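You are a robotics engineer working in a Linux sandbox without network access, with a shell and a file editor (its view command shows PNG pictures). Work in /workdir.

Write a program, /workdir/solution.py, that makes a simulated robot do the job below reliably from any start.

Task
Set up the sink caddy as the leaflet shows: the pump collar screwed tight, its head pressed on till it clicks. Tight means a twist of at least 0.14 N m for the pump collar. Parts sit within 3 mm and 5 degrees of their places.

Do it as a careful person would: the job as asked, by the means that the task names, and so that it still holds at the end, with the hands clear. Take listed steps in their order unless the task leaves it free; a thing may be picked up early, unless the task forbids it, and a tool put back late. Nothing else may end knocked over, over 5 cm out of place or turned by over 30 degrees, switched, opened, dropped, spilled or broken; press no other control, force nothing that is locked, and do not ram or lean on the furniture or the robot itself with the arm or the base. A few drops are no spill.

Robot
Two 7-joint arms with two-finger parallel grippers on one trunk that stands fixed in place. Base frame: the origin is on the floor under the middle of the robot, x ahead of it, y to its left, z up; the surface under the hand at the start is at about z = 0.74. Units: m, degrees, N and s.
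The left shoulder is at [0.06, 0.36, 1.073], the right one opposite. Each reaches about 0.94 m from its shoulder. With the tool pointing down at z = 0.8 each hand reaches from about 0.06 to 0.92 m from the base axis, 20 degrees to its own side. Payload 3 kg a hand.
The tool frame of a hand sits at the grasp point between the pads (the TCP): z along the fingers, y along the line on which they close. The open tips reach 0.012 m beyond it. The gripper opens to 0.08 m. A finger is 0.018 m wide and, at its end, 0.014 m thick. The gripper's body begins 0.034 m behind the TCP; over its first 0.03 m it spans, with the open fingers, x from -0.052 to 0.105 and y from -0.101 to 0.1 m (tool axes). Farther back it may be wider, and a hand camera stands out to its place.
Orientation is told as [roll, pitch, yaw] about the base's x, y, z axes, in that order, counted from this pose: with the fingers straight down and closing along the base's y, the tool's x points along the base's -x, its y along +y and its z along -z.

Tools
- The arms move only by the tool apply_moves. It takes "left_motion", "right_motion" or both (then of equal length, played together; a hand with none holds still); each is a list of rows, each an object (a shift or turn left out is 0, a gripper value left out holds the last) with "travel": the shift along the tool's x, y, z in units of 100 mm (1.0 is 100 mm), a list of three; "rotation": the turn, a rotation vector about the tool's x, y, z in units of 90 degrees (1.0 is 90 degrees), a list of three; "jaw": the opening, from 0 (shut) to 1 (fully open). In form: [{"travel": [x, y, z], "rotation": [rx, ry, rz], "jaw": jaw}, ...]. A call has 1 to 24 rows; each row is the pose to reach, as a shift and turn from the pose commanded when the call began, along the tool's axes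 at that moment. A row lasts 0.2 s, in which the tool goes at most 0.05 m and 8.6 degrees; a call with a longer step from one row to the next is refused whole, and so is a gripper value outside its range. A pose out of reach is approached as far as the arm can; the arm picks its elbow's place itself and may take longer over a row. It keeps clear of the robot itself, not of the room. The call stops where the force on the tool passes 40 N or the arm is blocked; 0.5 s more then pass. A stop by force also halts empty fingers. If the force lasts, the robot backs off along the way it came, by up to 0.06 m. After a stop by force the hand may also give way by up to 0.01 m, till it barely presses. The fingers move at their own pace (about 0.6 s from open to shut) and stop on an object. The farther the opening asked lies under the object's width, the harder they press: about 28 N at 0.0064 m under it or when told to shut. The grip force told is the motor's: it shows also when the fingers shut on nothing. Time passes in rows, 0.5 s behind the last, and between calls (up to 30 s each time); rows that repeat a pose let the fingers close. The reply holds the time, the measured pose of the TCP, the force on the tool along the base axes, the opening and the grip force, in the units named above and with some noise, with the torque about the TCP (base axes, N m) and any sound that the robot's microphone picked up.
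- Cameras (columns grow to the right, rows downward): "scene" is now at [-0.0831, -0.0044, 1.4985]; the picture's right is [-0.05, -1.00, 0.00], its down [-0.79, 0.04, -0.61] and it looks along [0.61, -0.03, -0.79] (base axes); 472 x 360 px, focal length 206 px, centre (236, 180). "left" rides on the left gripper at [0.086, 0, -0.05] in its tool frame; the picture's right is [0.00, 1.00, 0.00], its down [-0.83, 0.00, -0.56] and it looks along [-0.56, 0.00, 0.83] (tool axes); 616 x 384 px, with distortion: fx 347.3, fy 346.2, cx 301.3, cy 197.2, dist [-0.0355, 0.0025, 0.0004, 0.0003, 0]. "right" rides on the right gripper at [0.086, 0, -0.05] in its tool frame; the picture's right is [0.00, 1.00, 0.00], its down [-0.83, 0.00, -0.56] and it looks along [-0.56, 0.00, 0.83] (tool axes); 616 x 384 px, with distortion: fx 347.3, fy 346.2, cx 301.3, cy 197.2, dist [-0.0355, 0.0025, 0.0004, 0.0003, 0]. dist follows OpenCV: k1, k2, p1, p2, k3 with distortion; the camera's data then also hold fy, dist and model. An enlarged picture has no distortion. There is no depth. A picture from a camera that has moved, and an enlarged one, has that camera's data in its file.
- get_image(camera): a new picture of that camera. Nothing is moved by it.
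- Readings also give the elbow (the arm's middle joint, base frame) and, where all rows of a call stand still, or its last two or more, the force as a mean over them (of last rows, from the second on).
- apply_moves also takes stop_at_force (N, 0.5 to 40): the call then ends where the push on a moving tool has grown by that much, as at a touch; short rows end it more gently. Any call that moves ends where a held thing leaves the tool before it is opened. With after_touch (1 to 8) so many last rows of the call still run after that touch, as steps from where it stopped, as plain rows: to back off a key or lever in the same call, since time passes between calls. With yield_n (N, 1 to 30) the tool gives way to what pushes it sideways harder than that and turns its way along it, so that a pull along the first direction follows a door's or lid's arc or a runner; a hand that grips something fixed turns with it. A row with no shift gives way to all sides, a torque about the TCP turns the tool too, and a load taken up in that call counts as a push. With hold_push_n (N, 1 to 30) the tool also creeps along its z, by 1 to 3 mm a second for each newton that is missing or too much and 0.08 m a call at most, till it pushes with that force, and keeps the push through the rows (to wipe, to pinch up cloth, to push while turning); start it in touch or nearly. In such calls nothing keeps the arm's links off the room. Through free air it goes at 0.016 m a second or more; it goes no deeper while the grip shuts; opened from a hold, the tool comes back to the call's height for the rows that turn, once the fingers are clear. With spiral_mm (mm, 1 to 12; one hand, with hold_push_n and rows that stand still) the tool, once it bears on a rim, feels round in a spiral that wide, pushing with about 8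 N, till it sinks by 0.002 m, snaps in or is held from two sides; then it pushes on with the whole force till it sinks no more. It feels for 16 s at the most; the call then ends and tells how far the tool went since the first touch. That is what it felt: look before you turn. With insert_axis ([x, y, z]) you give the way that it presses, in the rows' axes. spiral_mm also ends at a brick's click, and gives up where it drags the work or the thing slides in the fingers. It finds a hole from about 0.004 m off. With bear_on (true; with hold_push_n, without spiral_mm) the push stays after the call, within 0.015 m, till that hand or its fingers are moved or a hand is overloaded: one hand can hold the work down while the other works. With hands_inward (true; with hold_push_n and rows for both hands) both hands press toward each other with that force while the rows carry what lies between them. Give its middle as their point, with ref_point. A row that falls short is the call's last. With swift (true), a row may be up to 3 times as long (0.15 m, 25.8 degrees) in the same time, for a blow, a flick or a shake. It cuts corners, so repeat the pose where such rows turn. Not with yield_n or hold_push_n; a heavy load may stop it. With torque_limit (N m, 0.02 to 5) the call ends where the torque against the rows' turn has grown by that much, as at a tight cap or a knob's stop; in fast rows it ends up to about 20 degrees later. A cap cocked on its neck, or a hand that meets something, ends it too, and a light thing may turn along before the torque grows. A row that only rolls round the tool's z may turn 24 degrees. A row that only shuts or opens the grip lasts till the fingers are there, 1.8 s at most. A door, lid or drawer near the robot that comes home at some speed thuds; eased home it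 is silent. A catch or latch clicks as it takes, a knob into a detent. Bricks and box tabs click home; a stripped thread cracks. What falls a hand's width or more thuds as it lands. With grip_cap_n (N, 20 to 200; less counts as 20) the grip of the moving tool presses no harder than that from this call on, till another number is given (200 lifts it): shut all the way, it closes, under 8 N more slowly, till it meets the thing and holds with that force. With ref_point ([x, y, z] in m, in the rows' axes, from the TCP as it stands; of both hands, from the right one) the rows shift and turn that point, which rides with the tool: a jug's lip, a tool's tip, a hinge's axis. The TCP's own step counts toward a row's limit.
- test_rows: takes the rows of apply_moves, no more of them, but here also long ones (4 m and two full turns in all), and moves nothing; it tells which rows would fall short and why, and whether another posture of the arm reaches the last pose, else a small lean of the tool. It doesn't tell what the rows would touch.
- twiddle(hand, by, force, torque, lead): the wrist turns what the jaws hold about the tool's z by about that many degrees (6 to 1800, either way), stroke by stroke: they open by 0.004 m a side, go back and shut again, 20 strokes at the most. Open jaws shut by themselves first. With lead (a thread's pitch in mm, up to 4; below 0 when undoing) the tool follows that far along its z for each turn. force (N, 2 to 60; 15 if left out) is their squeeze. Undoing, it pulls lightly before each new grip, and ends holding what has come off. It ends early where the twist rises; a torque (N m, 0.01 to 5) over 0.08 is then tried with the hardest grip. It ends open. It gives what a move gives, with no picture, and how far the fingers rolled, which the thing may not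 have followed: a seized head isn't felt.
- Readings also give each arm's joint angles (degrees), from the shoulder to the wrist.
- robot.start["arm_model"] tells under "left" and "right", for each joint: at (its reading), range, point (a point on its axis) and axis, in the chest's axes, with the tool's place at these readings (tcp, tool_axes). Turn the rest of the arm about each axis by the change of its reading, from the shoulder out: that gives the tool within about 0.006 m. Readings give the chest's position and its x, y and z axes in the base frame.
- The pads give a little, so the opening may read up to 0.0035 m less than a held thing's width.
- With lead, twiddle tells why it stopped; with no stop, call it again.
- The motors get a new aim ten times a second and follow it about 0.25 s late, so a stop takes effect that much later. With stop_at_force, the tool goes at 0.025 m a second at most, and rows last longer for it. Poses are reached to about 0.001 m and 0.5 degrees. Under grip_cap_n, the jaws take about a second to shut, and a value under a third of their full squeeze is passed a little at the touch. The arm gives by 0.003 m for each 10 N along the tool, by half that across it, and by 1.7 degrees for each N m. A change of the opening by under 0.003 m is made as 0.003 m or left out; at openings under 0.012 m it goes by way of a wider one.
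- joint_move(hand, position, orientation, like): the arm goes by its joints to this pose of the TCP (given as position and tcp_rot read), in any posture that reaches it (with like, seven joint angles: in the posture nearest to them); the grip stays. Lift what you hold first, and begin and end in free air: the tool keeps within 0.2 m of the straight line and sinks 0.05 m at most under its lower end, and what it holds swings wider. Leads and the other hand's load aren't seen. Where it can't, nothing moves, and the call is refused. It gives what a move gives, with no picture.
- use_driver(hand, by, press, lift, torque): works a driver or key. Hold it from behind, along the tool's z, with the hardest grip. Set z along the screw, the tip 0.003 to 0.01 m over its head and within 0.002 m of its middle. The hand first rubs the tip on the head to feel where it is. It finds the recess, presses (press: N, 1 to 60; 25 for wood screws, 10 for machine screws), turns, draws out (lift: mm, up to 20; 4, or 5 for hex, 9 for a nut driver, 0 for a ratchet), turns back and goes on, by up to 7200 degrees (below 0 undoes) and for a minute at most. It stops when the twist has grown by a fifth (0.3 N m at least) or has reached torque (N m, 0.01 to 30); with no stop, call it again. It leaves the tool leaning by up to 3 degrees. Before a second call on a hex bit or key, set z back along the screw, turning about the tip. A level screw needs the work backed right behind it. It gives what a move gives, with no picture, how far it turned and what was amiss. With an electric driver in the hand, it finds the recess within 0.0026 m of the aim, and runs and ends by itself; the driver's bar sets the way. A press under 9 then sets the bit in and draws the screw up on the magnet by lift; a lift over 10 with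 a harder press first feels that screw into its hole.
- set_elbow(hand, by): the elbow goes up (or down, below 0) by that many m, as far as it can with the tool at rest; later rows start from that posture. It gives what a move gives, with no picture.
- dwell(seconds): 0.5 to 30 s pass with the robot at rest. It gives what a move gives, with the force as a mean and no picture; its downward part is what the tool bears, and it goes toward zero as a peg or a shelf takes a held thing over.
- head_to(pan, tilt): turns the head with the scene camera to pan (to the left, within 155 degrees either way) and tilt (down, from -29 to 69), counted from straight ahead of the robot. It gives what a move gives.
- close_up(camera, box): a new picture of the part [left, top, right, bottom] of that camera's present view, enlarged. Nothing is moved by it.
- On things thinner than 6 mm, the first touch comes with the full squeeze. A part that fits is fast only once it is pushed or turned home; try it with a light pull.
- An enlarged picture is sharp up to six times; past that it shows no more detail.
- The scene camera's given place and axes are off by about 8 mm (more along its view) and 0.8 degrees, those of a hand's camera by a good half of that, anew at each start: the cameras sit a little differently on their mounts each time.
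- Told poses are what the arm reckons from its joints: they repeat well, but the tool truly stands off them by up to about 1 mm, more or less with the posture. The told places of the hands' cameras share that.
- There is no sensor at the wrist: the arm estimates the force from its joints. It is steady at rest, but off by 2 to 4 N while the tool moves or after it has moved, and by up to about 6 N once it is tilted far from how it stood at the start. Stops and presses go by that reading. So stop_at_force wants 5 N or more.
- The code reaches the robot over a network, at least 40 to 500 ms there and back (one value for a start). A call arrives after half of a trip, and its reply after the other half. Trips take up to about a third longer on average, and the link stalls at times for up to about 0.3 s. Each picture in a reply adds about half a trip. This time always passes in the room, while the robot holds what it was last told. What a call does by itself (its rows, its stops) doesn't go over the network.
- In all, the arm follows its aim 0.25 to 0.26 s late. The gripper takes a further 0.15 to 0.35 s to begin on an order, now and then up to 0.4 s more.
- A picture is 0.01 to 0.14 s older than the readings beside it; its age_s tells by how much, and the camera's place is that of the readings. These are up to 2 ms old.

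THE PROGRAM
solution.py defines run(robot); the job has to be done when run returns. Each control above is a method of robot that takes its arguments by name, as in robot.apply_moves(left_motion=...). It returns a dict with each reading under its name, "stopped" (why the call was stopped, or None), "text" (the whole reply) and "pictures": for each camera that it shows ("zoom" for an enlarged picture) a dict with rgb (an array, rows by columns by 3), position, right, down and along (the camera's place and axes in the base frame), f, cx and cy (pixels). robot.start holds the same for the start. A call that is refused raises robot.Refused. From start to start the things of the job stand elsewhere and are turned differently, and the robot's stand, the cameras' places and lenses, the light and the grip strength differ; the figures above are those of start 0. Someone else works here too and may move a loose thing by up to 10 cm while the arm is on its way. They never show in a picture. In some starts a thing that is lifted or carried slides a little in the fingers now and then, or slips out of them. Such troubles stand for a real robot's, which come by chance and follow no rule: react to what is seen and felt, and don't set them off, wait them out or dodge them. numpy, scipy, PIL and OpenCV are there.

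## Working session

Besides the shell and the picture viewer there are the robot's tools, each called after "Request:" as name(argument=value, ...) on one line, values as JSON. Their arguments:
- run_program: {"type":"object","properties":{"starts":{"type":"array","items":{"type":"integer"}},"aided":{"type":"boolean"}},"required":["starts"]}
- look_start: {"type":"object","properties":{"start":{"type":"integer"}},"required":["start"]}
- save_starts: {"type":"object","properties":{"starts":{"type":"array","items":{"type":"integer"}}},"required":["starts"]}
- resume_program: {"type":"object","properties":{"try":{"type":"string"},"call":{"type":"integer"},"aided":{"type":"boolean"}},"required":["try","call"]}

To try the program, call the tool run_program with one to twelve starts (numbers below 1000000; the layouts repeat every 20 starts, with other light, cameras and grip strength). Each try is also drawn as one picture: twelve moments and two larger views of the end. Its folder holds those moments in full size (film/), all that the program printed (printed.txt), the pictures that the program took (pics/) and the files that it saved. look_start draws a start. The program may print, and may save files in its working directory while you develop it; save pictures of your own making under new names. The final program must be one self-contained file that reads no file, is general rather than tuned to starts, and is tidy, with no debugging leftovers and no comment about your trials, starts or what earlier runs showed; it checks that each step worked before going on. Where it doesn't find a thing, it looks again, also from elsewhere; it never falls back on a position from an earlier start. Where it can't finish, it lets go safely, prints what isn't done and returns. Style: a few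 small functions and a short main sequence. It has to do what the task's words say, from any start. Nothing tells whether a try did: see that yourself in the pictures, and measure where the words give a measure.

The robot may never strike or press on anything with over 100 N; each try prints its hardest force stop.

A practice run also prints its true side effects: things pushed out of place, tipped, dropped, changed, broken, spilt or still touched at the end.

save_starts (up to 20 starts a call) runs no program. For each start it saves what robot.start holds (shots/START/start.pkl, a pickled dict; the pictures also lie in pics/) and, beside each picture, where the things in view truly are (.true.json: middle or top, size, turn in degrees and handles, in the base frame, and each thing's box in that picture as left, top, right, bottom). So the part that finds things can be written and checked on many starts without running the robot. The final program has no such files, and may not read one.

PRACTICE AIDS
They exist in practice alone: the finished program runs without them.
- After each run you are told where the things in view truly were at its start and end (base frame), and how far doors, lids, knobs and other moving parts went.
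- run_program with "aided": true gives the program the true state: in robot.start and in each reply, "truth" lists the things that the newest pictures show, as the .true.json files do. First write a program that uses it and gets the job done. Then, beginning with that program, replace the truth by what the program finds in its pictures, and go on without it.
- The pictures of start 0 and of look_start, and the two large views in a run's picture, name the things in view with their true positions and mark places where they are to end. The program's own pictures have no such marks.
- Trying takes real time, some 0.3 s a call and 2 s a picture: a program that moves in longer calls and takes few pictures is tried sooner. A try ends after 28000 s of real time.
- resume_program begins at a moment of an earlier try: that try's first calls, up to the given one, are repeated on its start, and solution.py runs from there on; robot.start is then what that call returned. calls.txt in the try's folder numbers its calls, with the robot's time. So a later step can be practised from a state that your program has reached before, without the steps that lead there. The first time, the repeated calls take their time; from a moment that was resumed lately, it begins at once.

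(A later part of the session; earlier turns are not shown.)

```bash
cd /workdir; ls; wc -l src/*.py; ls dev | head -150; ls runs | tail -30
```

```text
__pycache__
bak
build.sh
dev
m.png
pics
runs
shots
solution.py
src
start0
   276 src/a_geometry.py
    65 src/b_models.py
   279 src/c_vision.py
   369 src/d_arms.py
   166 src/e_finding.py
   348 src/f_planning.py
   219 src/g_looking.py
   329 src/h_actions.py
    98 src/z_main.py
  2149 total
all_scene.png
basic.py
cache
carry.py
collect1.py
collect2.py
drop_all.py
drop_rail.py
drops.py
ed.py
fake.py
hooks.py
kin.py
leaf.png
lg.sh
lib.py
m.png
m2.png
m_board.png
m_bottle.png
m_collar.png
m_cup.png
m_grid.png
m_head.png
m_rail.png
m_scourer.png
models0.py
mont.py
o1.txt
o2.txt
p.sh
p1.py
p10.py
p11.py
p12.py
p13.py
p14.py
p15.py
p16.py
p17.py
p18.py
p19.py
p2.py
p20.py
p21.py
p22.py
p23.py
p3.py
p4.py
p5.py
p6.py
p7.py
p8.py
p9.py
parts.png
ref.py
scores.py
slides.py
t1.py
t10.py
t11.py
t12.py
t13.py
t14.py
t15.py
t16.py
t17.py
t18.py
t19.py
t2.py
t20.py
t21.py
t22.py
t3.py
t30.py
t31.py
t32.py
t33.py
t34.py
t35.py
t36.py
t37.py
t38.py
t39.py
t4.py
t40.py
t41.py
t42.py
t43.py
t44.py
t45.py
t46.py
t47.py
t47b.py
t48.py
t49.py
t5.py
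t50.py
t51.py
t52.py
t53.py
t54.py
t55.py
t56.py
t57.py
t58.py
t59.py
t6.py
t60.py
t61.py
t62.py
t63.py
t64.py
t65.py
t66.py
t67.py
t7.py
t70.py
t71.py
t72.py
t73.py
t74.py
t75.py
t76.py
t77.py
t78.py
t79.py
t8.py
t80.py
t81.py
t82.py
t83.py
t84.py
t85.py
t86.py
t87.py
t9.py
t90.py
t91.py
t92.py
tune.py
util.py
verify.py
x_collar.py
x_sponge.py
028_start34
028_start38
029_start60
029_start61
029_start62
029_start63
029_start64
029_start65
029_start66
029_start67
029_start68
029_start69
029_start70
029_start71
030_start67
031_start69
032_start69
033_start69
034_start72
034_start73
034_start74
034_start75
034_start76
034_start77
034_start78
034_start79
034_start80
034_start81
034_start82
034_start83
```

```bash
cd /workdir; cat src/a_geometry.py src/b_models.py
```

```text
"""Set up the sink caddy as its leaflet shows.

Every thing is a small solid model.  The models are found in the pictures by colour and outline, and the same models
serve to plan grasps and paths that touch nothing else.  Lengths are in metres (model sizes in mm), angles in degrees.
"""
import warnings
from collections import Counter, namedtuple
from contextlib import contextmanager, suppress
from functools import lru_cache
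from itertools import product

import cv2
import numpy as np
from numpy.linalg import inv, norm
from scipy.sparse.csgraph import dijkstra
from scipy.spatial.transform import Rotation

X, Y, Z = np.eye(3)
TABLE_Z = 0.74
RANDOM = np.random.default_rng(0)


class Trouble(Exception):
    """A step did not work."""


class NoWay(Trouble):
    """An arm cannot get where it is wanted."""


class Refusal(Trouble):
    """The robot would not do what it was asked."""


MISHAPS = (Trouble, ArithmeticError, LookupError, ValueError, cv2.error)     # the others may come of a bad picture


def in_batches(size, function, *stacks):
    """The function of the stacks, worked out for a few of their entries at a time."""
    return np.concatenate([function(*[stack[k:k + size] for stack in stacks]) for k in range(0, max(len(stacks[0]), 1), size)])


# ------------------------------------------------------------------ poses (4 x 4 matrices, or stacks of them)

def pose(place=(0, 0, 0), turn=(0, 0, 0)):
    """The pose with this place and this rotation vector."""
    place, turn = np.broadcast_arrays(np.array(place, float), np.array(turn, float))
    T = np.tile(np.eye(4), place.shape[:-1] + (1, 1))
    T[..., :3, :3] = Rotation.from_rotvec(np.radians(turn).reshape(-1, 3)).as_matrix().reshape(place.shape + (3,))
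    T[..., :3, 3] = place
    return T


def turned(axis, angles):
    return pose(turn=np.multiply.outer(angles, axis))


def frame(place, z, y):
    """The pose at this place whose z axis is z and whose y axis is as near to y as can be."""
    z = unit(z)
    x = unit(np.cross(y, z))
    T = pose(np.asarray(place) + 0 * x)
    T[..., :3, :3] = np.stack(np.broadcast_arrays(x, np.cross(z, x), z), -1)
    return T


def circle(count):
    angles = (np.arange(count) + 0.5) * 2 * np.pi / count
    return np.c_[np.cos(angles), np.sin(angles), 0 * angles]


def unit(v):
    return v / np.maximum(norm(v, axis=-1, keepdims=True), 1e-12)


def turn_of(T):
    R = T[..., :3, :3]
    return Rotation.from_matrix(R.reshape(-1, 3, 3)).as_rotvec(degrees=True).reshape(R.shape[:-1])


def carry(T, points):
    return points @ np.swapaxes(T[..., :3, :3], -1, -2) + T[..., None, :3, 3]


def every(*stacks):
    """All products of one pose from each stack."""
    out = np.eye(4)[None]
    for stack in stacks:
        out = (out[:, None] @ np.reshape(stack, (1, -1, 4, 4))).reshape(-1, 4, 4)
    return out


def between(A, B, shares):
    """Poses on the straight way from A to B."""
    step = inv(A) @ B
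    return A @ pose(np.outer(shares, step[:3, 3]), np.outer(shares, turn_of(step)))


def gap(A, B):
    """Distance and angle between two poses."""
    step = inv(A) @ B
    return norm(step[..., :3, 3], axis=-1), norm(turn_of(step), axis=-1)


def lean(T):
    return np.degrees(np.arccos(np.clip(T[..., 2, 2], -1, 1)))


# ------------------------------------------------------------------ solid models

# Colours as log(red / green), log(green / blue) and log brightness, less the table's, and the tolerances of these.
COLOURS = {"white": (-0.11, -0.22, 0.1, 0.06, 0.08, 0.45), "black": (-0.05, -0.2, -1.3, 0.15, 0.2, 0.45),
           "slate": (-0.14, -0.28, -0.75, 0.06, 0.08, 0.5), "steel": (-0.12, -0.24, -0.1, 0.07, 0.1, 0.6),
           "amber": (0.42, 0.38, -0.85, 0.15, 0.25, 0.5), "pink": (0.42, -0.11, -0.35, 0.12, 0.1, 0.5),
           "maroon": (0.42, -0.17, -0.95, 0.15, 0.1, 0.45), "walnut": (0.11, -0.05, -0.6, 0.07, 0.1, 0.35),
           "wood": (0.09, 0.15, -0.35, 0.06, 0.11, 0.45), "bristle": (-0.03, 0.05, -0.3, 0.05, 0.08, 0.5),
           "paper": (-0.11, -0.24, 0.05, 0.06, 0.08, 0.4), "chrome": (-0.03, -0.08, -0.3, 0.17, 0.28, 0.9),
           "table": (0, 0, 0, 0.05, 0.07, 0.45), None: (9, 9, 9, 1, 1, 1)}
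VIEWS = np.array([(np.sqrt(1 - z * z) * np.cos(2.4 * k), np.sqrt(1 - z * z) * np.sin(2.4 * k), z)
                  for k, z in enumerate(np.linspace(-1, 1, 150))], np.float32)


def box(low, high, colour=None, bevel=0.0, at=np.eye(4)):
    low, high = np.array([low, high]) / 1000
    return dict(T=at @ pose((low + high) / 2), half=(high - low) / 2, slope=0.0, round=False,
                bevel=bevel / 1000, colour=colour)


def rod(a, b, radius, colour=None, bevel=0.0, end_radius=None):
    """A cylinder or cone from a to b; a bare number stands for that height on the z axis."""
    a, b = [np.array(p if np.ndim(p) else (0, 0, p)) / 1000 for p in (a, b)]
    ra, rb, length = radius / 1000, (end_radius or radius) / 1000, norm(b - a)
    return dict(T=frame((a + b) / 2, b - a, (0.3, 0.8, 0.5)), half=np.array([ra + rb, ra + rb, length]) / 2,
                slope=(rb - ra) / length, round=True, bevel=bevel / 1000, colour=colour)


def lathe(profile, colour):
    """Cones along the z axis through these (height, radius) points."""
    return [rod(z0, z1, r0, colour, end_radius=r1) for (z0, r0), (z1, r1) in zip(profile, profile[1:])]


class Shape:
    """Boxes and rods joined, less the cuts, which are open upward.  Pieces without a colour have no outline."""

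    def __init__(self, solids, cuts=(), gleams=False):
        self.gleams = gleams        # whether its chrome shows streaks of light along its z axis
        self.pieces, self.solids = list(solids) + list(cuts), len(solids)
        T, half, self.slope, self.round, self.bevel = [
            np.array([p[key] for p in self.pieces], np.float32) for key in ("T", "half", "slope", "round", "bevel")]
        self.into, self.core = inv(T)[:, :3].transpose(1, 0, 2), (half - self.bevel[:, None]).T
        corners = carry(T, half[:, None] * (np.indices((2, 2, 2)).reshape(3, -1).T * 2 - 1))[:self.solids]
        self.low, self.high = corners.min((0, 1)), corners.max((0, 1))
        self.middle, self.radius = (self.low + self.high) / 2, norm(self.high - self.low) / 2
        self.memo = {}

    def piece_distances(self, points):
        local = self.into[..., :3] @ points.reshape(-1, 3).T.astype(np.float32) + self.into[..., 3:]
        q = np.abs(local) - self.core[..., None]
        k = self.round > 0
        radii = self.core[0, k, None] + self.slope[k, None] * np.clip(local[2, k], -self.core[2, k, None], self.core[2, k, None])
        q[0, k] = np.hypot(local[0, k], local[1, k]) - radii
        q[1, k] = -1
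        q[2, self.solids:] = -local[2, self.solids:] - self.core[2, self.solids:, None]
        return np.sqrt((np.maximum(q, 0) ** 2).sum(0)) + np.minimum(q.max(0), 0) - self.bevel[:, None]

    def distance(self, points):
        """Signed distance of points from the surface."""
        def of(some):
            d = self.piece_distances(some)
            return np.maximum(d[:self.solids].min(0), -d[self.solids:].min(0, initial=1))
        return in_batches(20000, of, points.reshape(-1, 3)).reshape(points.shape[:-1])

    def normals(self, points):
        return unit(np.stack([self.distance(points + e) - self.distance(points - e) for e in np.eye(3) * 2e-4], -1))

    def surface(self, step):
        """Points all over the surface, about a step apart."""
        if step not in self.memo:
            axes = [np.linspace(a - 0.6 * step, b + 0.6 * step, int((b - a) / step) + 3) for a, b in zip(self.low, self.high)]
            points = np.stack(np.meshgrid(*axes), -1).reshape(-1, 3)
            points = points[np.abs(self.distance(points) - 0.45 * step) < 0.6 * step]
            for _ in range(4):
                points = points - self.normals(points) * self.distance(points)[:, None]
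            self.memo[step] = points[np.abs(self.distance(points)) < 5e-4].astype(np.float32)
        return self.memo[step]

    def skeleton(self):
        """Points, tangents and radii of the lines round which the outline can run."""
        if "skeleton" not in self.memo:
            step, lines = max(0.0015, self.radius / 50), []
            for piece in filter(lambda piece: piece["colour"], self.pieces):
                T, bevel = piece["T"], piece["bevel"]
                for points, tangents, radii in piece_lines(piece["half"] - bevel, piece["slope"], piece["round"], step):
                    lines.append(np.c_[carry(T, points), (tangents + 0 * points) @ T[:3, :3].T, radii + bevel + 0 * points[:, 0]])
            lines = np.vstack(lines)
            ring = carry(frame(lines[:, :3], lines[:, 3:6], (0.3, 0.8, 0.5)), circle(24) * 5e-4)
            inside = (self.distance(ring) < 0).mean(1)
            self.memo["skeleton"] = lines[(lines[:, 6] > 0) | (np.abs(inside - 0.5) > 0.07) & (np.abs(inside - 0.5) < 0.45)]
        lines = self.memo["skeleton"]
        return lines[:, :3], lines[:, 3:6], lines[:, 6:]

    def in_line(self, points, eye):
        """Whether the shape comes near any line from a point to the eye."""
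        rays = unit(eye - points)
        return (norm(np.cross(self.middle - points, rays), axis=1) < self.radius).any()

    def blocks(self, points, eye, depth=2e-4):
        """Whether the shape stands between each point and the eye."""
        rays = unit(eye - points)
        middle = ((self.middle - points) * rays).sum(1)
        first = np.maximum(middle - self.radius, 0.001)
        last = np.minimum(middle + self.radius, norm(eye - points, axis=1))
        near = (last > first) & (norm(points + middle[:, None] * rays - self.middle, axis=1) < self.radius)
        along = first[near, None] + (last - first)[near, None] * np.linspace(0, 1, 28) ** 2
        hit = np.zeros(len(points), bool)
        hit[near] = self.distance(points[near, None] + along[..., None] * rays[near, None]).min(1, initial=1) < -depth
        return hit

    def outline(self, eye):
        """Points and tangents of the edges and the silhouette that are seen from the eye."""
        points, tangents, radii = self.skeleton()
        out, thick = unit(np.cross(tangents, eye - points)) * radii, radii[:, 0] > 0
        points, tangents = np.r_[points + out, (points - out)[thick]], np.r_[tangents, tangents[thick]]
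        keep = (np.abs(self.distance(points)) < 2e-4) & (norm(np.cross(tangents, unit(eye - points)), axis=1) > 0.3)
        points, tangents = points[keep], tangents[keep]
        keep = ~self.blocks(points, eye)
        return points[keep], tangents[keep]

    def hulls(self):
        """Sets of points that enclose the solid pieces; of a slab that others may lie on, only the sides."""
        corners, rims = np.indices((2, 2, 2)).reshape(3, -1).T * 2 - 1, np.r_[circle(12) + Z, circle(12) - Z]
        for piece in self.pieces[:self.solids]:
            if piece["colour"] == "walnut":
                for side in (X, -X, Y, -Y):
                    face = corners[corners @ side > 0] * piece["half"]
                    yield carry(piece["T"], np.r_[face + 0.003 * side, face - 0.004 * side])
            else:
                yield carry(piece["T"], (rims if piece["round"] else corners) * (piece["half"] + 0.001 + piece["half"].max() / 50))

    def skin(self):
        """Points of the surface in no order, each with its colour, that colour's tolerance and its normal."""
        if "skin" not in self.memo:
            points = RANDOM.permutation(self.surface(max(0.0015, self.radius / 25)))
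            colours = [COLOURS[self.pieces[k]["colour"]] for k in np.abs(self.piece_distances(points)).argmin(0)]
            self.memo["skin"] = np.c_[points, colours, self.normals(points)]
        return self.memo["skin"]

    def templates(self, views):
        """A table with, at least for these VIEWS, samples of the outline (point, tangent) and of the skin."""
        table, skin = self.memo.setdefault("templates", np.zeros((len(VIEWS), 96, 15), np.float32)), self.skin()
        for view in np.unique(views[table[views, 0, -1] == 0]):
            eye = self.middle + 0.45 * VIEWS[view]
            facing = skin[skin[:, 9:] @ VIEWS[view] > RANDOM.uniform(0.2, 1, len(skin))][:250]
            facing = facing[~self.blocks(facing[:, :3], eye)]
            gleams = facing[np.isclose(facing[:, 3:9], COLOURS["chrome"]).all(1) & (np.abs(facing[:, 11]) < 0.1), :3][:50 * self.gleams]
            lines = np.r_[np.hstack(self.outline(eye)), np.c_[gleams, 0 * gleams + Z]]
            table[view] = np.c_[np.resize(RANDOM.permutation(lines), (96, 6)), np.resize(facing[:, :9], (96, 9))] + 1e-9
        return table


def piece_lines(core, slope, is_round, step):
    """The edges of a box, or the rims and the axis of a rod, as (points, tangents, radii)."""
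    def span(half):
        count = int(2 * half / step)
        return (np.arange(count) + 0.5) / max(count, 1) * 2 * half - half

    if is_round:
        yield np.outer(span(core[2]), Z), Z, core[0] + slope * span(core[2])
        for z in (-core[2], core[2]):
            radius = core[0] + slope * z
            spokes = circle(int(2 * np.pi * radius / step) + 6)
            yield spokes * radius + z * Z, np.cross(Z, spokes), 0.0
    else:
        for axis in range(3):
            for signs in ((0, 1, 1), (0, 1, -1), (0, -1, 1), (0, -1, -1)):
                yield np.outer(span(core[axis]), np.eye(3)[axis]) + core * np.roll(signs, axis), np.eye(3)[axis], 0.0


# ------------------------------------------------------------------ the things (origins at the bottom middle)

PALM = Shape([box((-20, -102, -70), (20, 102, -34), bevel=3), box((-26, -103, -125), (26, 103, -60), bevel=5),
              box((-53, -17, -80), (-20, 17, -43)), box((71, -14, -81), (109, 14, -46), bevel=8),
              rod((25, 0, -93), (85, 0, -68), 8), rod(-150, -100, 45), box((-40, -89, -150), (40, 89, -107), bevel=10)])
FINGER = Shape([box((-9, 0, -8), (9, 14.5, 12)), box((-10, 5, -22), (10, 21, -8)), box((-11, 10, -36), (11, 26, -20))])

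TIPS = Shape([box((8, 49.5 * side - 2.25 + 2.25 * side, -6), (9, 49.5 * side + 2.25 + 2.25 * side, 9.5), "white") for side in (-1, 1)]
             + [box((7, 44 * side - 5.5, -6), (8, 44 * side + 5.5, 9.5), "black") for side in (-1, 1)])


@lru_cache
def sponge(thick=1.0, wide=1.0):
    """The scourer, squeezed to these shares of its thickness and width."""
    return Shape([box((a * thick, -34 * wide, 0), (b * thick, 34 * wide, 90), colour, 2.3 * min(thick, wide))
                  for a, b, colour in ((-15, 7.5, "pink"), (7.5, 15, "maroon"))])


SHEET = pose((0, -0.0965, 0), (-30, 0, 0))
RAIL_PATH = [(x * side, 0, z) for side in (-1, 1) for x, z in ((90, 0), (90, 116), (87.3, 126), (80, 133.3), (70, 136))[::-side]]
SHAPES = {
    "mast": Shape([rod((-120, 0, 700), (-120, 0, 1450), 45), rod((-110, 0, 1400), (-110, 0, 1600), 100)]),
    "hand": Shape(PALM.pieces + [box((-10, -19, -22), (10, 19, 12)), box((-11, -30, -36), (11, 30, -8))]),
    "unseen low": Shape([box((250, -800, 740), (1200, 700, 890))]),
    "unseen high": Shape([box((700, -400, 740), (1200, 300, 1010))]),
    "leaflet": Shape([box((-211.5, 0, 0), (211.5, 2, 305), "paper", at=SHEET), box((60, -0.8, 12), (193, 1, 80), "black", at=SHEET),
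                      box((-208, -20, 0), (208, 95, 110)), box((-208, 2, 20), (208, 30, 300), at=SHEET), box((-208, 30, 0), (208, 95, 250))]),
    "board": Shape([box((-200, -90, 0), (200, 90, 12), "walnut", 1), rod((60, 30, 12), (60, 30, 98), 11.5, "wood")]
                   + [box((x - 12, 58, 12), (x + 12, 82, 31), "wood") for x in (-170, 10)],
                   [rod((60, 30, 80), (60, 30, 98), 8, "black")] + [rod((x, 70, 12), (x, 70, 31), 4.6, "black") for x in (-170, 10)]),
    "caddy": Shape([box((-125, -65, 0), (125, 65, 34), "slate")],
                   [box((-106, -37, 14), (-54, 15, 34), "slate"), box((-20.3, -56.3, 14), (20.3, 34.3, 34), "slate"),
                    rod((80, -11, 14), (80, -11, 34), 28, "slate")] + [rod((x, 50, 14), (x, 50, 34), 4.55, "slate") for x in (-90, 90)]),
    "bottle": Shape([box((-25, -25, 0), (25, 25, 85), "amber", 4), rod(84, 99, 12, "amber")], [rod(85, 99, 8.7, "black")]),
    "collar": Shape(lathe([(-70.8, 3.1), (-18, 3.1), (-10.3, 7), (1, 7)], "white")
                    + [rod(0, 17.5, 16.5, "black"), rod(17, 29.5, 6.8, "black"), rod(29, 40.2, 4, "black")]),
    "head": Shape([rod(0, 20.5, 12.4, "chrome"), rod(20.5, 22, 12.4, "steel", end_radius=11), box((-3.8, -42.3, 13), (3.8, -10, 20.3), "steel", 1.3)], gleams=True),
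    "grid": Shape([box((-19, -44, 0), (19, 44, 5), "white")] + [box((-19, y - 1.5, 0), (19, y + 1.5, 42), "white") for y in (-42.5, 42.5)],
                  [box((-12, y - 2, 1), (12, y + 2, 5), "black") for y in range(-30, 31, 12)]),
    "scourer": sponge(),
    "cup": Shape([rod(0, 38, 27, "white")], [rod(5, 38, 23.8, "white")]),
    "brush": Shape(lathe([(0, 21.5), (28, 19.5)], "bristle")
                   + lathe([(28, 20), (31, 21.2), (38, 21.3), (43, 11), (56, 15), (68, 14.8), (76, 8.7)], "wood")),
    "rail": Shape([rod(a, b, 4, "chrome") for a, b in zip(RAIL_PATH, RAIL_PATH[1:])]),
}

STANDING, ON_SIDE, UPENDED = [(0, 0, 0)], [(90, 0, 0), (-90, 0, 0), (0, 90, 0), (0, -90, 0)], [(180, 0, 0)]
FURNITURE, UNSEEN = ("caddy", "board", "leaflet"), ("unseen low", "unseen high")

# The colour by which each thing is sought, and the ways it may rest (as rotation vectors; the likelier, the more often).
SOUGHT = {"caddy": ("slate", STANDING), "board": ("walnut", STANDING), "leaflet": ("paper", STANDING),
          "rail": ("chrome", ON_SIDE[:1]), "scourer": ("pink", 3 * STANDING + ON_SIDE), "bottle": ("amber", STANDING + ON_SIDE[:1]),
          "cup": ("white", 3 * STANDING + ON_SIDE[:1] + UPENDED), "grid": ("white", 8 * STANDING + ON_SIDE + UPENDED),
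          "brush": ("wood", STANDING + ON_SIDE[:1]), "collar": ("black", ON_SIDE[:1]),
          "head": ("steel", 4 * STANDING + [(9, 90, 9), (9, -90, -9)] + UPENDED)}
FACING = (-130, -50)        # the yaws at which the leaflet can be read from the robot's side
RAIL_STAND = pose((-0.08, 0.07, 0.012))      # where the board holds the rail
RAIL_LEANS = [(angle, 0, 0) for angle in (0, 30, 50, 70, 90, 90, 110, 130)]     # a dropped rail may stand, or lean on something
END_FOR_END = {"rail": pose((0, 0, 0.136), (180, 0, 0)), "bottle": pose((0, 0, 0.085), (180, 0, 0))}     # so turned, they look much the same


def middle_of(name, T):
    return carry(T, SHAPES[name].middle[None])[..., 0, :]
```

```bash
cd /workdir; cat src/f_planning.py
```

```text
# ------------------------------------------------------------------ where the parts go and how they can be held

ROUND, SQUARE, OBLONG, PLAIN = [turned(Z, np.arange(0, 360, step)) for step in (15, 90, 180, 360)]

# In the leaflet's order: what each part sits on, its place there, how deep it is put in and how much deeper it goes
# when it is fastened (all in mm), and its symmetries.
Part = namedtuple("Part", "host place depth draw turns")
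PARTS = {"bottle": Part("caddy", (-80, -11, 14), 20, 0, SQUARE),
         "collar": Part("bottle", (0, 0, 87.3), 77, 5.7, ROUND),
         "head": Part("collar", (0, 0, 30), 4, 6.5, PLAIN),
         "grid": Part("caddy", (0, -11, 14), 20, 0, OBLONG),
         "scourer": Part("caddy", (0, -11, 19), 37, 0, np.array([np.eye(4), pose((0, 0, 0.09), (180, 0, 0))])),
         "cup": Part("caddy", (80, -11, 14), 20, 0, ROUND),
         "brush": Part("caddy", (80, -11, 19), 33, 0, ROUND),
         "rail": Part("caddy", (0, 50, 14), 20, 0, OBLONG)}

# The ways to hold each part: middle (mm), closing direction, width (mm) and reluctance.
HOLDS = {
    "bottle": [((0, 0, 70), Y, 50, 0), ((0, 0, 55), Y, 50, 0.2), ((0, 0, 35), Y, 50, 1), ((0, 0, 12), Y, 50, 2.5)]
    + [((x, 0, z), Y, 50, 3) for x in (-14, 14) for z in (12, 42, 72)] + [((0, 0, 99), way, 24, 2) for way in circle(24)[:6]],
    "collar": [((0, 0, 9), Y, 33, 0), ((0, 13.5, 8.75), Z, 17.5, 4), ((0, 0, 29), Y, 13.6, 3)] + [((0, 0, z), Y, 6.2, 3) for z in (-30, -45, -60)],
    "head": [(z * Z + 7 * abs(way[1]) * aside, way, 25, 2 * abs(way[1]) + (z - 14) / 4)
             for way, aside, _ in ROUND[np.arange(-4, 5), :3, :3].swapaxes(1, 2) for z in (14, 18)]
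    + [((0, -28, 17), X, 7.6, 4), ((0, -15, 16), Y, 54.7, 3)],
    "grid": [((0, 42.5, 34), Y, 3, 0), ((0, 42.5, 34), X, 38, 0.5), ((0, 0, 3), X, 38, 1), ((0, 42.5, 14), X, 38, 2)]
    + [hold for side in (-1, 1) for hold in (((11 * side, 42.5, 28), Y, 3, 2), ((15 * side, 0, 2.5), Z, 5, 3), ((0, 22 * side, 0), X, 38, 2))],
    "scourer": [((0, y, z), X, 30, abs(y) / 60 + (72 - z) / 27) for y in (0, -18, 18) for z in (72, 45)]
    + [((x, 0, z), Y, 68, 4 + abs(x) / 7 + (72 - z) / 27) for x in (0, -7, 7) for z in (72, 45)],     # held edge to edge, it may spring out
    "cup": [((0, 0, 34), Y, 54, 0), ((0, 25.4, 34), Y, 3, 1), ((0, 0, 20), Y, 54, 0.5)],
    "brush": [((0, 0, 62), Y, 30, 0), ((0, 0, 35), Y, 42, 0.5)],
    "rail": [((x, 0, 136), Y, 8, abs(x) / 30) for x in (0, -25, 25)] + [((90, 0, z), X, 8, 4 + abs(z - 70) / 20) for z in (50, 70)],
}
SPARE = 0.013       # how much wider than a part the fingers open
SQUASH = 0.6        # the share of its width to which the soft scourer is squeezed
HOVER = 0.07        # how far back from a grasp the hand stops to look
TIGHT, AMPLE = 0.0025, 0.012        # the least room that the hand needs, and all that it needs


def has_host(world, name):
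    """Whether this is a part, and what it is to sit on is in place."""
    return name in PARTS and PARTS[name].host in ["caddy"] + world.placed


def place_of(world, name, fastened=False):
    """Where the part is to be put, or to end once it is fastened."""
    part = PARTS[name]
    place = (part.place + Z * part.draw * (not fastened)) / 1000
    return frame(carry(world.poses[part.host], place)[0], Z, world.poses["caddy"][:3, 1])


def seatings(world, name, fastened=False):
    """The poses that the part may have in its place: the rail has play in its holes."""
    return list(every(place_of(world, name, fastened), turned(X, np.array((0, -2.2, 2.2) if name == "rail" else (0,)))))


def nearest(name, T, goal):
    """The pose, of all that the part's symmetries make equal to the goal, that is least turned from T."""
    if PARTS[name].turns is ROUND:
        return frame(goal[:3, 3], goal[:3, 2], T[:3, 1])
    goals = every(goal, PARTS[name].turns)
    return goals[gap(T, goals)[1].argmin()]


def is_home(world, name, T, leeway=1.0, fastened=False):
    """Whether the part at T is well within 3 mm and 5 degrees of its place or, if it is yet to be fastened, ready for that."""
    goal, middle, play = place_of(world, name, True), pose(SHAPES[name].middle), 0 if fastened else PARTS[name].draw / 1000
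    goal = frame(goal[:3, 3], Z, T[:3, 1]) if play else nearest(name, T, goal)
    shift = (T @ middle - goal @ middle)[:3, 3]
    shift[2] -= np.clip(shift[2], 0, play)
    return norm(shift) < leeway * 0.002 and gap(T, goal)[1] < leeway * (6 if play else 3.2)


Grasps = namedtuple("Grasps", "tools widths costs")     # tool poses on a part, and the width and reluctance of each


def valid(name, grasps):
    """Those of the grasps at which only the pads meet the part."""
    distance = SHAPES[name].distance
    for back, spare, need in ((0, 0.004, 0.001), (0, SPARE, 0.0018), (0.015, SPARE, 0.0018), (0.03, SPARE, 0.0018)):
        keep = hand_room(distance, grasps.tools @ pose(-back * Z), grasps.widths + spare) > need
        grasps = Grasps(*[column[keep] for column in grasps])
    return grasps


def joined(*sets):
    return Grasps(*map(np.concatenate, zip(*sets)))


def grasps_of(name):
    memo, backs = SHAPES[name].memo, {"head": (0, 4, 8), "collar": (0, 4, 8), "rail": (0, 9.5)}.get(name, (0,))
    if "grasps" not in memo:
        found = [(tool, width / 1000, reluctance + 0.06 * back) for middle, closing, width, reluctance in HOLDS[name] for back in backs
                 for tool in every(frame(np.array(middle) / 1000, -Y if closing is Z else -Z, closing),
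                                   turned(Y, np.arange(0, 360, 15)), OBLONG, pose(-back * Z / 1000))]
        memo["grasps"] = valid(name, Grasps(*map(np.array, zip(*found))))
    return memo["grasps"]


def way_out(world, name, T, liking=0.02 * Z):
    """The shift, along the liking if there is room, by which the part comes free of what is around it."""
    ways = unit(np.r_[[Z], Z + 0.4 * circle(8), Z + circle(8)])
    points = carry(T, SHAPES[name].surface(0.004)) + ways[:, None, None] * np.linspace(0.015, 0.075, 7)[:, None, None]
    room = world.distance(points, (name,), 0.006).min((1, 2))
    return 0.075 * (Z if name == "rail" else ways[(room + ways @ liking).argmax()])


def tools_on(name, T, grasps):
    """The tool poses of the grasps, for each of the part's symmetries."""
    if PARTS[name].turns is ROUND and 3 < lean(T) < 177:
        T = frame(T[:3, 3], T[:3, 2], np.cross(Z, T[:3, 2]))
    return every(T, PARTS[name].turns, grasps.tools).reshape(-1, len(grasps.tools), 4, 4)


def clearance(world, tools, widths, shift, skip, least=TIGHT):
    """The room that the open hand has on its way to the tool poses and away from them by the shift."""
    room, widths = np.where(lean(tools) > 85, AMPLE, -1), np.broadcast_to(widths, tools.shape[:-2])
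    for back, share in ((0, 0), (0.012, 0), (0.03, 0), (0.05, 0), (HOVER, 0), (0, 0.25), (0, 0.5), (0, 0.75), (0, 1)):
        left = room >= least
        here = hand_room(lambda points: world.distance(points, skip, AMPLE),
                         pose(share * shift + 0.001 * Z) @ tools[left] @ pose(-back * Z), widths[left] + SPARE)
        room[left] = np.minimum(room[left], here if back or share else np.where(here < TIGHT, here, AMPLE))
    return room


def odd_grasps(world, name):
    """Grasps a little off those that come nearest to fitting into a tight spot."""
    T, grasps = world.poses[name], grasps_of(name)
    tools = tools_on(name, T, grasps)
    room = clearance(world, tools, grasps.widths, way_out(world, name, T), (name,), -0.012)
    turn, k = np.unravel_index(np.repeat(np.argsort(-room, axis=None)[:40], 60), room.shape)
    shifts = RANDOM.uniform(-1, 1, (len(k), 6)) * (0.005, 0, 0.003, 8, 8, 8)
    odd = valid(name, Grasps(grasps.tools[k] @ pose(shifts[:, :3], shifts[:, 3:]), grasps.widths[k], grasps.costs[k] + 3))
    room = clearance(world, tools_on(name, T, odd)[np.unique(turn)], odd.widths, way_out(world, name, T), (name,)).max(0)
    return Grasps(*[column[np.argsort(-room)[:60]] for column in odd])


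def efforts(world, tools, widths, shift, skip):
    """For each arm and tool pose, what it costs to come there and to leave by the shift, and the arm's posture."""
    room = clearance(world, tools, widths, shift, skip)
    cost, free = ((180 - lean(tools)) / 60) ** 2 + ((AMPLE - room) / 0.007) ** 2, room >= TIGHT
    costs, joints = np.full((2,) + cost.shape, np.inf), np.zeros((2,) + cost.shape + (7,))
    for side, arm in enumerate(world.arms if free.any() else ()):
        joints[side][free], effort = world.postures(arm, tools[free])
        for ends in (tools[free] @ pose(-HOVER * Z), pose(shift) @ tools[free]):
            there, reached = arm.solve(ends, joints[side][free])
            reached &= (np.abs(there - joints[side][free]).max(1) < 45) & (world.room_for_arm(arm, there) > 0.012)
            effort[~reached] = np.inf
        costs[side][free] = cost[free] + effort
    return costs, joints


Hold = namedtuple("Hold", "T shift tool joints")
Job = namedtuple("Job", "kind name arm width take put")


class Holds:
    """For each arm and grasp of a part at T: the cost, the tool's pose and the posture, coming or going by the shift."""

    def __init__(self, world, name, T, shift, grasps, skip=()):
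        self.T, self.shift, tools = T, shift, tools_on(name, T, grasps)
        costs, joints = efforts(world, tools, grasps.widths, shift, skip + (name,))
        turn, (side, grasp) = costs.argmin(1), np.indices((2, len(grasps.tools)))
        self.costs, self.tools, self.joints = costs.min(1) + grasps.costs / 2, tools[turn, grasp], joints[side, turn, grasp]

    def __getitem__(self, k):
        return Hold(self.T, self.shift, self.tools[k], self.joints[k])


def cheapest(costs):
    return np.unravel_index(costs.argmin(), costs.shape)


# ------------------------------------------------------------------ planning the next move of a part

def free_spots(world, name, holds, avoid):
    """A few roomy places on the table or the board, well apart, that an arm with a good hold reaches; one of them is for both arms."""
    spots = grid_points((world.front + 0.1, 0.75, 0.02), (-0.55, world.wall - 0.14, 0.02), [TABLE_Z + 0.01]).reshape(-1, 3)
    inside = (SHAPES["board"].pieces[0]["half"] - np.abs(carry(inv(world.poses["board"]), spots)))[:, :2].min(1)
    low = np.min([np.abs(inside), world.distance(spots, (name, "board"), 0.15, floor=False),
                  world.distance(spots + 0.085 * Z, (name,), 0.15, floor=False)], 0)
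    high = np.min([world.distance(spots + z * Z, (name, "board", "caddy"), 0.16, floor=False) for z in (0.03, 0.1)], 0)
    worth = high + np.minimum(low, 0.08) - 0.04 * (inside > 0) + 0.1 * (1 - norm(spots[:, :2] - (0.45, -0.1), axis=1))
    worth[low < SHAPES[name].radius + 0.01] = 0
    for place in avoid:
        worth[norm(spots[:, :2] - place[:2], axis=1) < 0.2] = 0
    reach = np.array([norm((spots - arm.pivots[0])[:, :2], axis=1) for arm in world.arms])
    strain = 0.02 * (holds.costs.min(1, keepdims=True) - holds.costs.min()) + np.maximum(reach - 0.74, 0) ** 2 * 6
    worth -= np.minimum(strain.min(0), 1)
    for within in (True, reach.max(0) < 0.8, True, True):
        if (worth * within).max() > 0:
            spot = spots[(worth * within).argmax()]
            worth[norm(spots - spot, axis=1) < 0.12] = 0
            yield spot


def resting_poses(world, name, holds, avoid):
    """Poses in which the part could be set down for a while: in its usual way, or much as it lies now."""
    rests = SOUGHT[name][1]
    present = min(rests, key=lambda rest: askew(name, holds.T[None], [rest])[0])
    for rest, spot in product(dict.fromkeys([rests[0], present]), list(free_spots(world, name, holds, avoid))):
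        yaws = PLAIN if PARTS[name].turns is ROUND and rest in STANDING + UPENDED else SQUARE
        yield from settler(world, name)(every(pose(spot), yaws, pose(turn=rest), pose(-SHAPES[name].middle)))


def first_holds(world, name):
    """The grasps to choose from, and their holds of the part as it is now; one near the table's edge is lifted away from that."""
    grasps = grasps_of(name)
    for side, arm in enumerate(world.arms):
        if arm.load:
            grasps = joined(grasps, Grasps([inv(arm.load.T)], [arm.load.width], [0]))
            holds = Holds(world, name, arm.held, 0 * Z, grasps)
            holds.costs[:], holds.costs[side, -1] = np.inf, 0
            return grasps, holds
    T = world.poses[name]
    holds, inward = Holds(world, name, T, way_out(world, name, T), grasps), way_out(world, name, T, 0.001 * (X + Z))
    if middle_of(name, T)[0] < world.front + 0.1 and inward[0] > 0.02:
        holds = min(Holds(world, name, T, inward, grasps), holds, key=lambda some: some.costs.min() + 0.5 * (some is holds))
    if holds.costs.min() > 5:
        grasps = joined(grasps, odd_grasps(world, name))
        holds = Holds(world, name, T, holds.shift, grasps)
    return grasps, holds


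def cheapest_chain(holds, final, direct):
    """The cost of the cheapest chain of transfers from the first holds to the second, or to any, and its first stop."""
    costs = np.array([[(a.costs + b.costs).min() for b in holds] for a in holds])
    costs = np.where((np.arange(len(holds)) == 1) & final, costs, 1.5 + costs / 2)
    costs[0, 1] += 0 if direct else 100
    totals, before = dijkstra(costs, indices=0, return_predecessors=True)
    end = stop = 1 if final else 1 + totals[1:].argmin()
    while before[stop] > 0:
        stop = before[stop]
    return totals[end], stop


def plan(world, name, direct=True, away_from=()):
    """The next move that brings the part nearer to its place or, if places are given, away from them."""
    grasps, first = first_holds(world, name)
    job = None
    if np.isfinite(first.costs.min()):
        job = plan_transfer(world, name, first, grasps, direct, away_from)
    elif not away_from and name in world.poses:
        blocker = blocker_of(world, name)
        job = blocker == "rail" and plan_shove(world, name) or blocker and plan(world, blocker, away_from=[first.T[:3, 3]])
    job = job or name in world.poses and plan_shove(world, name)
    if not job:
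        raise Trouble(f"no way to move the {name}")
    return job


def plan_transfer(world, name, first, grasps, direct, avoid):
    """Take the part to its place or, if no hold suits both ends, to where it can be taken in a better way."""
    holds, final, cost = [first], not avoid, np.inf
    places = [(place_of(world, name), PARTS[name].depth / 1000)] * final
    for T, depth in places + [(T, 0) for T in resting_poses(world, name, first, avoid)]:
        holds.append(Holds(world, name, T, (depth + 0.015) * Z, grasps))
        cost, stop = cheapest_chain(holds, final, direct or name == "rail")
        if name == "rail" and final and cost > 7:
            return plan_hand_over(world, first, grasps) or plan_transfer(world, name, first, grasps, direct, [first.T[:3, 3]])
        if cost < 4.5 + first.costs.min() * (not depth) or name == "rail" and final:
            break
    if np.isinf(cost):
        return plan_tipping(world, name, first, grasps, avoid)
    k = cheapest(first.costs + holds[stop].costs)
    return Job("insert" if final and stop == 1 else "set down", name, world.arms[k[0]], grasps.widths[k[1]], first[k], holds[stop][k])


def best_job(options):
    return min([option for option in options if np.isfinite(option[0])], key=lambda option: option[0], default=(0, None))[1]


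def plan_tipping(world, name, first, grasps, avoid):
    """Set a fallen part down as near to its usual way of resting as the hand can turn it; it settles by itself."""
    options, rests, settle = [], SOUGHT[name][1], settler(world, name)
    order = RANDOM.permutation(np.argwhere(first.costs < first.costs.min() + 3))[:30]
    for spot, k in product(list(free_spots(world, name, first, avoid)), map(tuple, order)):
        held = inv(first.tools[k]) @ first.T
        poses = settle(every(pose(spot), SQUARE, DOWN, turned(Y, np.arange(-60, 61, 15)), held))
        costs, joints = [both[k[0]] for both in efforts(world, poses @ inv(held), grasps.widths[k[1]], 0.015 * Z, (name,))]
        costs += first.costs[k] / 2 + askew(name, poses, rests[:1]) / 12 + askew(name, poses, rests) / 20
        put = Hold(poses[costs.argmin()], 0 * Z, poses[costs.argmin()] @ inv(held), joints[costs.argmin()])
        options.append((costs.min(), Job("set down", name, world.arms[k[0]], grasps.widths[k[1]], first[k], put)))
    return best_job(options)


def plan_hand_over(world, first, grasps):
    """Hold the fallen rail upright by a leg, so that the other hand can take it by its bar."""
    options, by_leg, last = [], np.abs(grasps.tools[:, 0, 1]) > 0.7, last_holds(world, grasps)
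    for T in every(pose([(0.45, -0.05, TABLE_Z + 0.1), (0.55, 0.05, TABLE_Z + 0.12), (0.45, 0.15, TABLE_Z + 0.18)]), ROUND[:12:2]):
        if world.distance(carry(T, SHAPES["rail"].surface(0.008)), ("rail",)).min() > 0.04:
            held_up = Holds(world, "rail", T, 0 * Z, grasps)
            costs = np.where(by_leg, first.costs + held_up.costs, np.inf) + (held_up.costs + last.costs).min(1)[::-1, None]
            for side, k in enumerate(costs.argmin(1)):
                options.append((costs[side, k], Job("hand over", "rail", world.arms[side], grasps.widths[k], first[side, k], held_up[side, k])))
    options = sorted(filter(lambda option: np.isfinite(option[0]), options), key=lambda option: option[0])[:12]
    for k, (cost, job) in enumerate(options):
        with job.arm.supposed_at(job.put.joints), world.minding({"hand": job.put.tool}):
            options[k] = cost + plan_take_over(world, world.other(job.arm), job.put.T, last)[0], job
    return best_job(options)


def last_holds(world, grasps):
    """The holds of the rail at its place, for each arm once the other has made room."""
    left, right = world.arms
    with left.supposed_at(left.parked), right.supposed_at(right.parked):
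        return Holds(world, "rail", place_of(world, "rail"), 0.035 * Z, grasps)


def plan_take_over(world, taker, T, last):
    """The cost and the job of taking the rail, which the other hand holds at T, in a way that suits the last holds."""
    side, grasps = world.arms.index(taker), grasps_of("rail")
    here = Holds(world, "rail", T, 0.02 * Z, grasps)
    costs = here.costs[side] + last.costs[side, :len(grasps.tools)]
    k = side, costs.argmin()
    return costs.min(), Job("insert", "rail", taker, grasps.widths[k[1]], here[k], last[k])


def blocker_of(world, name):
    """The loose part, if any, that is most in the way of taking this one; the rail only if no other will do."""
    T, loose = world.poses[name], [other for other in PARTS if other not in world.placed + [name]]
    loose.sort(key=lambda other: (other == "rail", gap(T, world.poses[other])[0]))
    for count in range(1, len(loose) + 1):
        if np.isfinite(Holds(world, name, T, 0.075 * Z, grasps_of(name), tuple(loose[:count])).costs.min()):
            return loose[count - 1]
    return None


def plan_shove(world, name):
    """Slide a part that cannot be gripped, with the shut fingers, to where it can."""
    T, options = world.poses[name], []
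    points, middle = carry(T, SHAPES[name].surface(0.004)), middle_of(name, T)
    slants = pose(turn=np.r_[[0 * Z], 20 * circle(6), 40 * circle(6)])
    for way, length in product(circle(12), (0.03, 0.06, 0.1)):
        swept = points + 0.004 * Z + np.linspace(0.01, length, 8)[:, None, None] * way
        if world.distance(swept, (name,), 0.002).min() < 0.001 or swept[..., 0].min() < world.front + 0.03:
            continue
        touch = points[(points @ (way + Z / 2) + 3 * np.abs((points - middle) @ np.cross(Z, way))).argmin()]
        tools = every(pose(touch - 0.025 * way + max(points[:, 2].min() + 0.018 - touch[2], 0) * Z), slants, DOWN, ROUND[::2])
        shift, after = (length + 0.012) * way, pose(length * way) @ T
        costs, joints = efforts(world, tools, -SPARE, shift, (name,))
        costs[:, clearance(world, tools, -SPARE, 0 * Z, ()) < TIGHT] = np.inf
        k = cheapest(costs)
        if np.isfinite(costs[k]):
            cost = costs[k] + 20 * length + min(Holds(world, name, after, 0.075 * Z, grasps_of(name)).costs.min(), RANDOM.uniform(20, 30))
            options.append((cost, Job("shove", name, world.arms[k[0]], 0, Hold(T, shift, tools[k[1]], joints[k]), Hold(after, *[None] * 3))))
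    return best_job(options)
```

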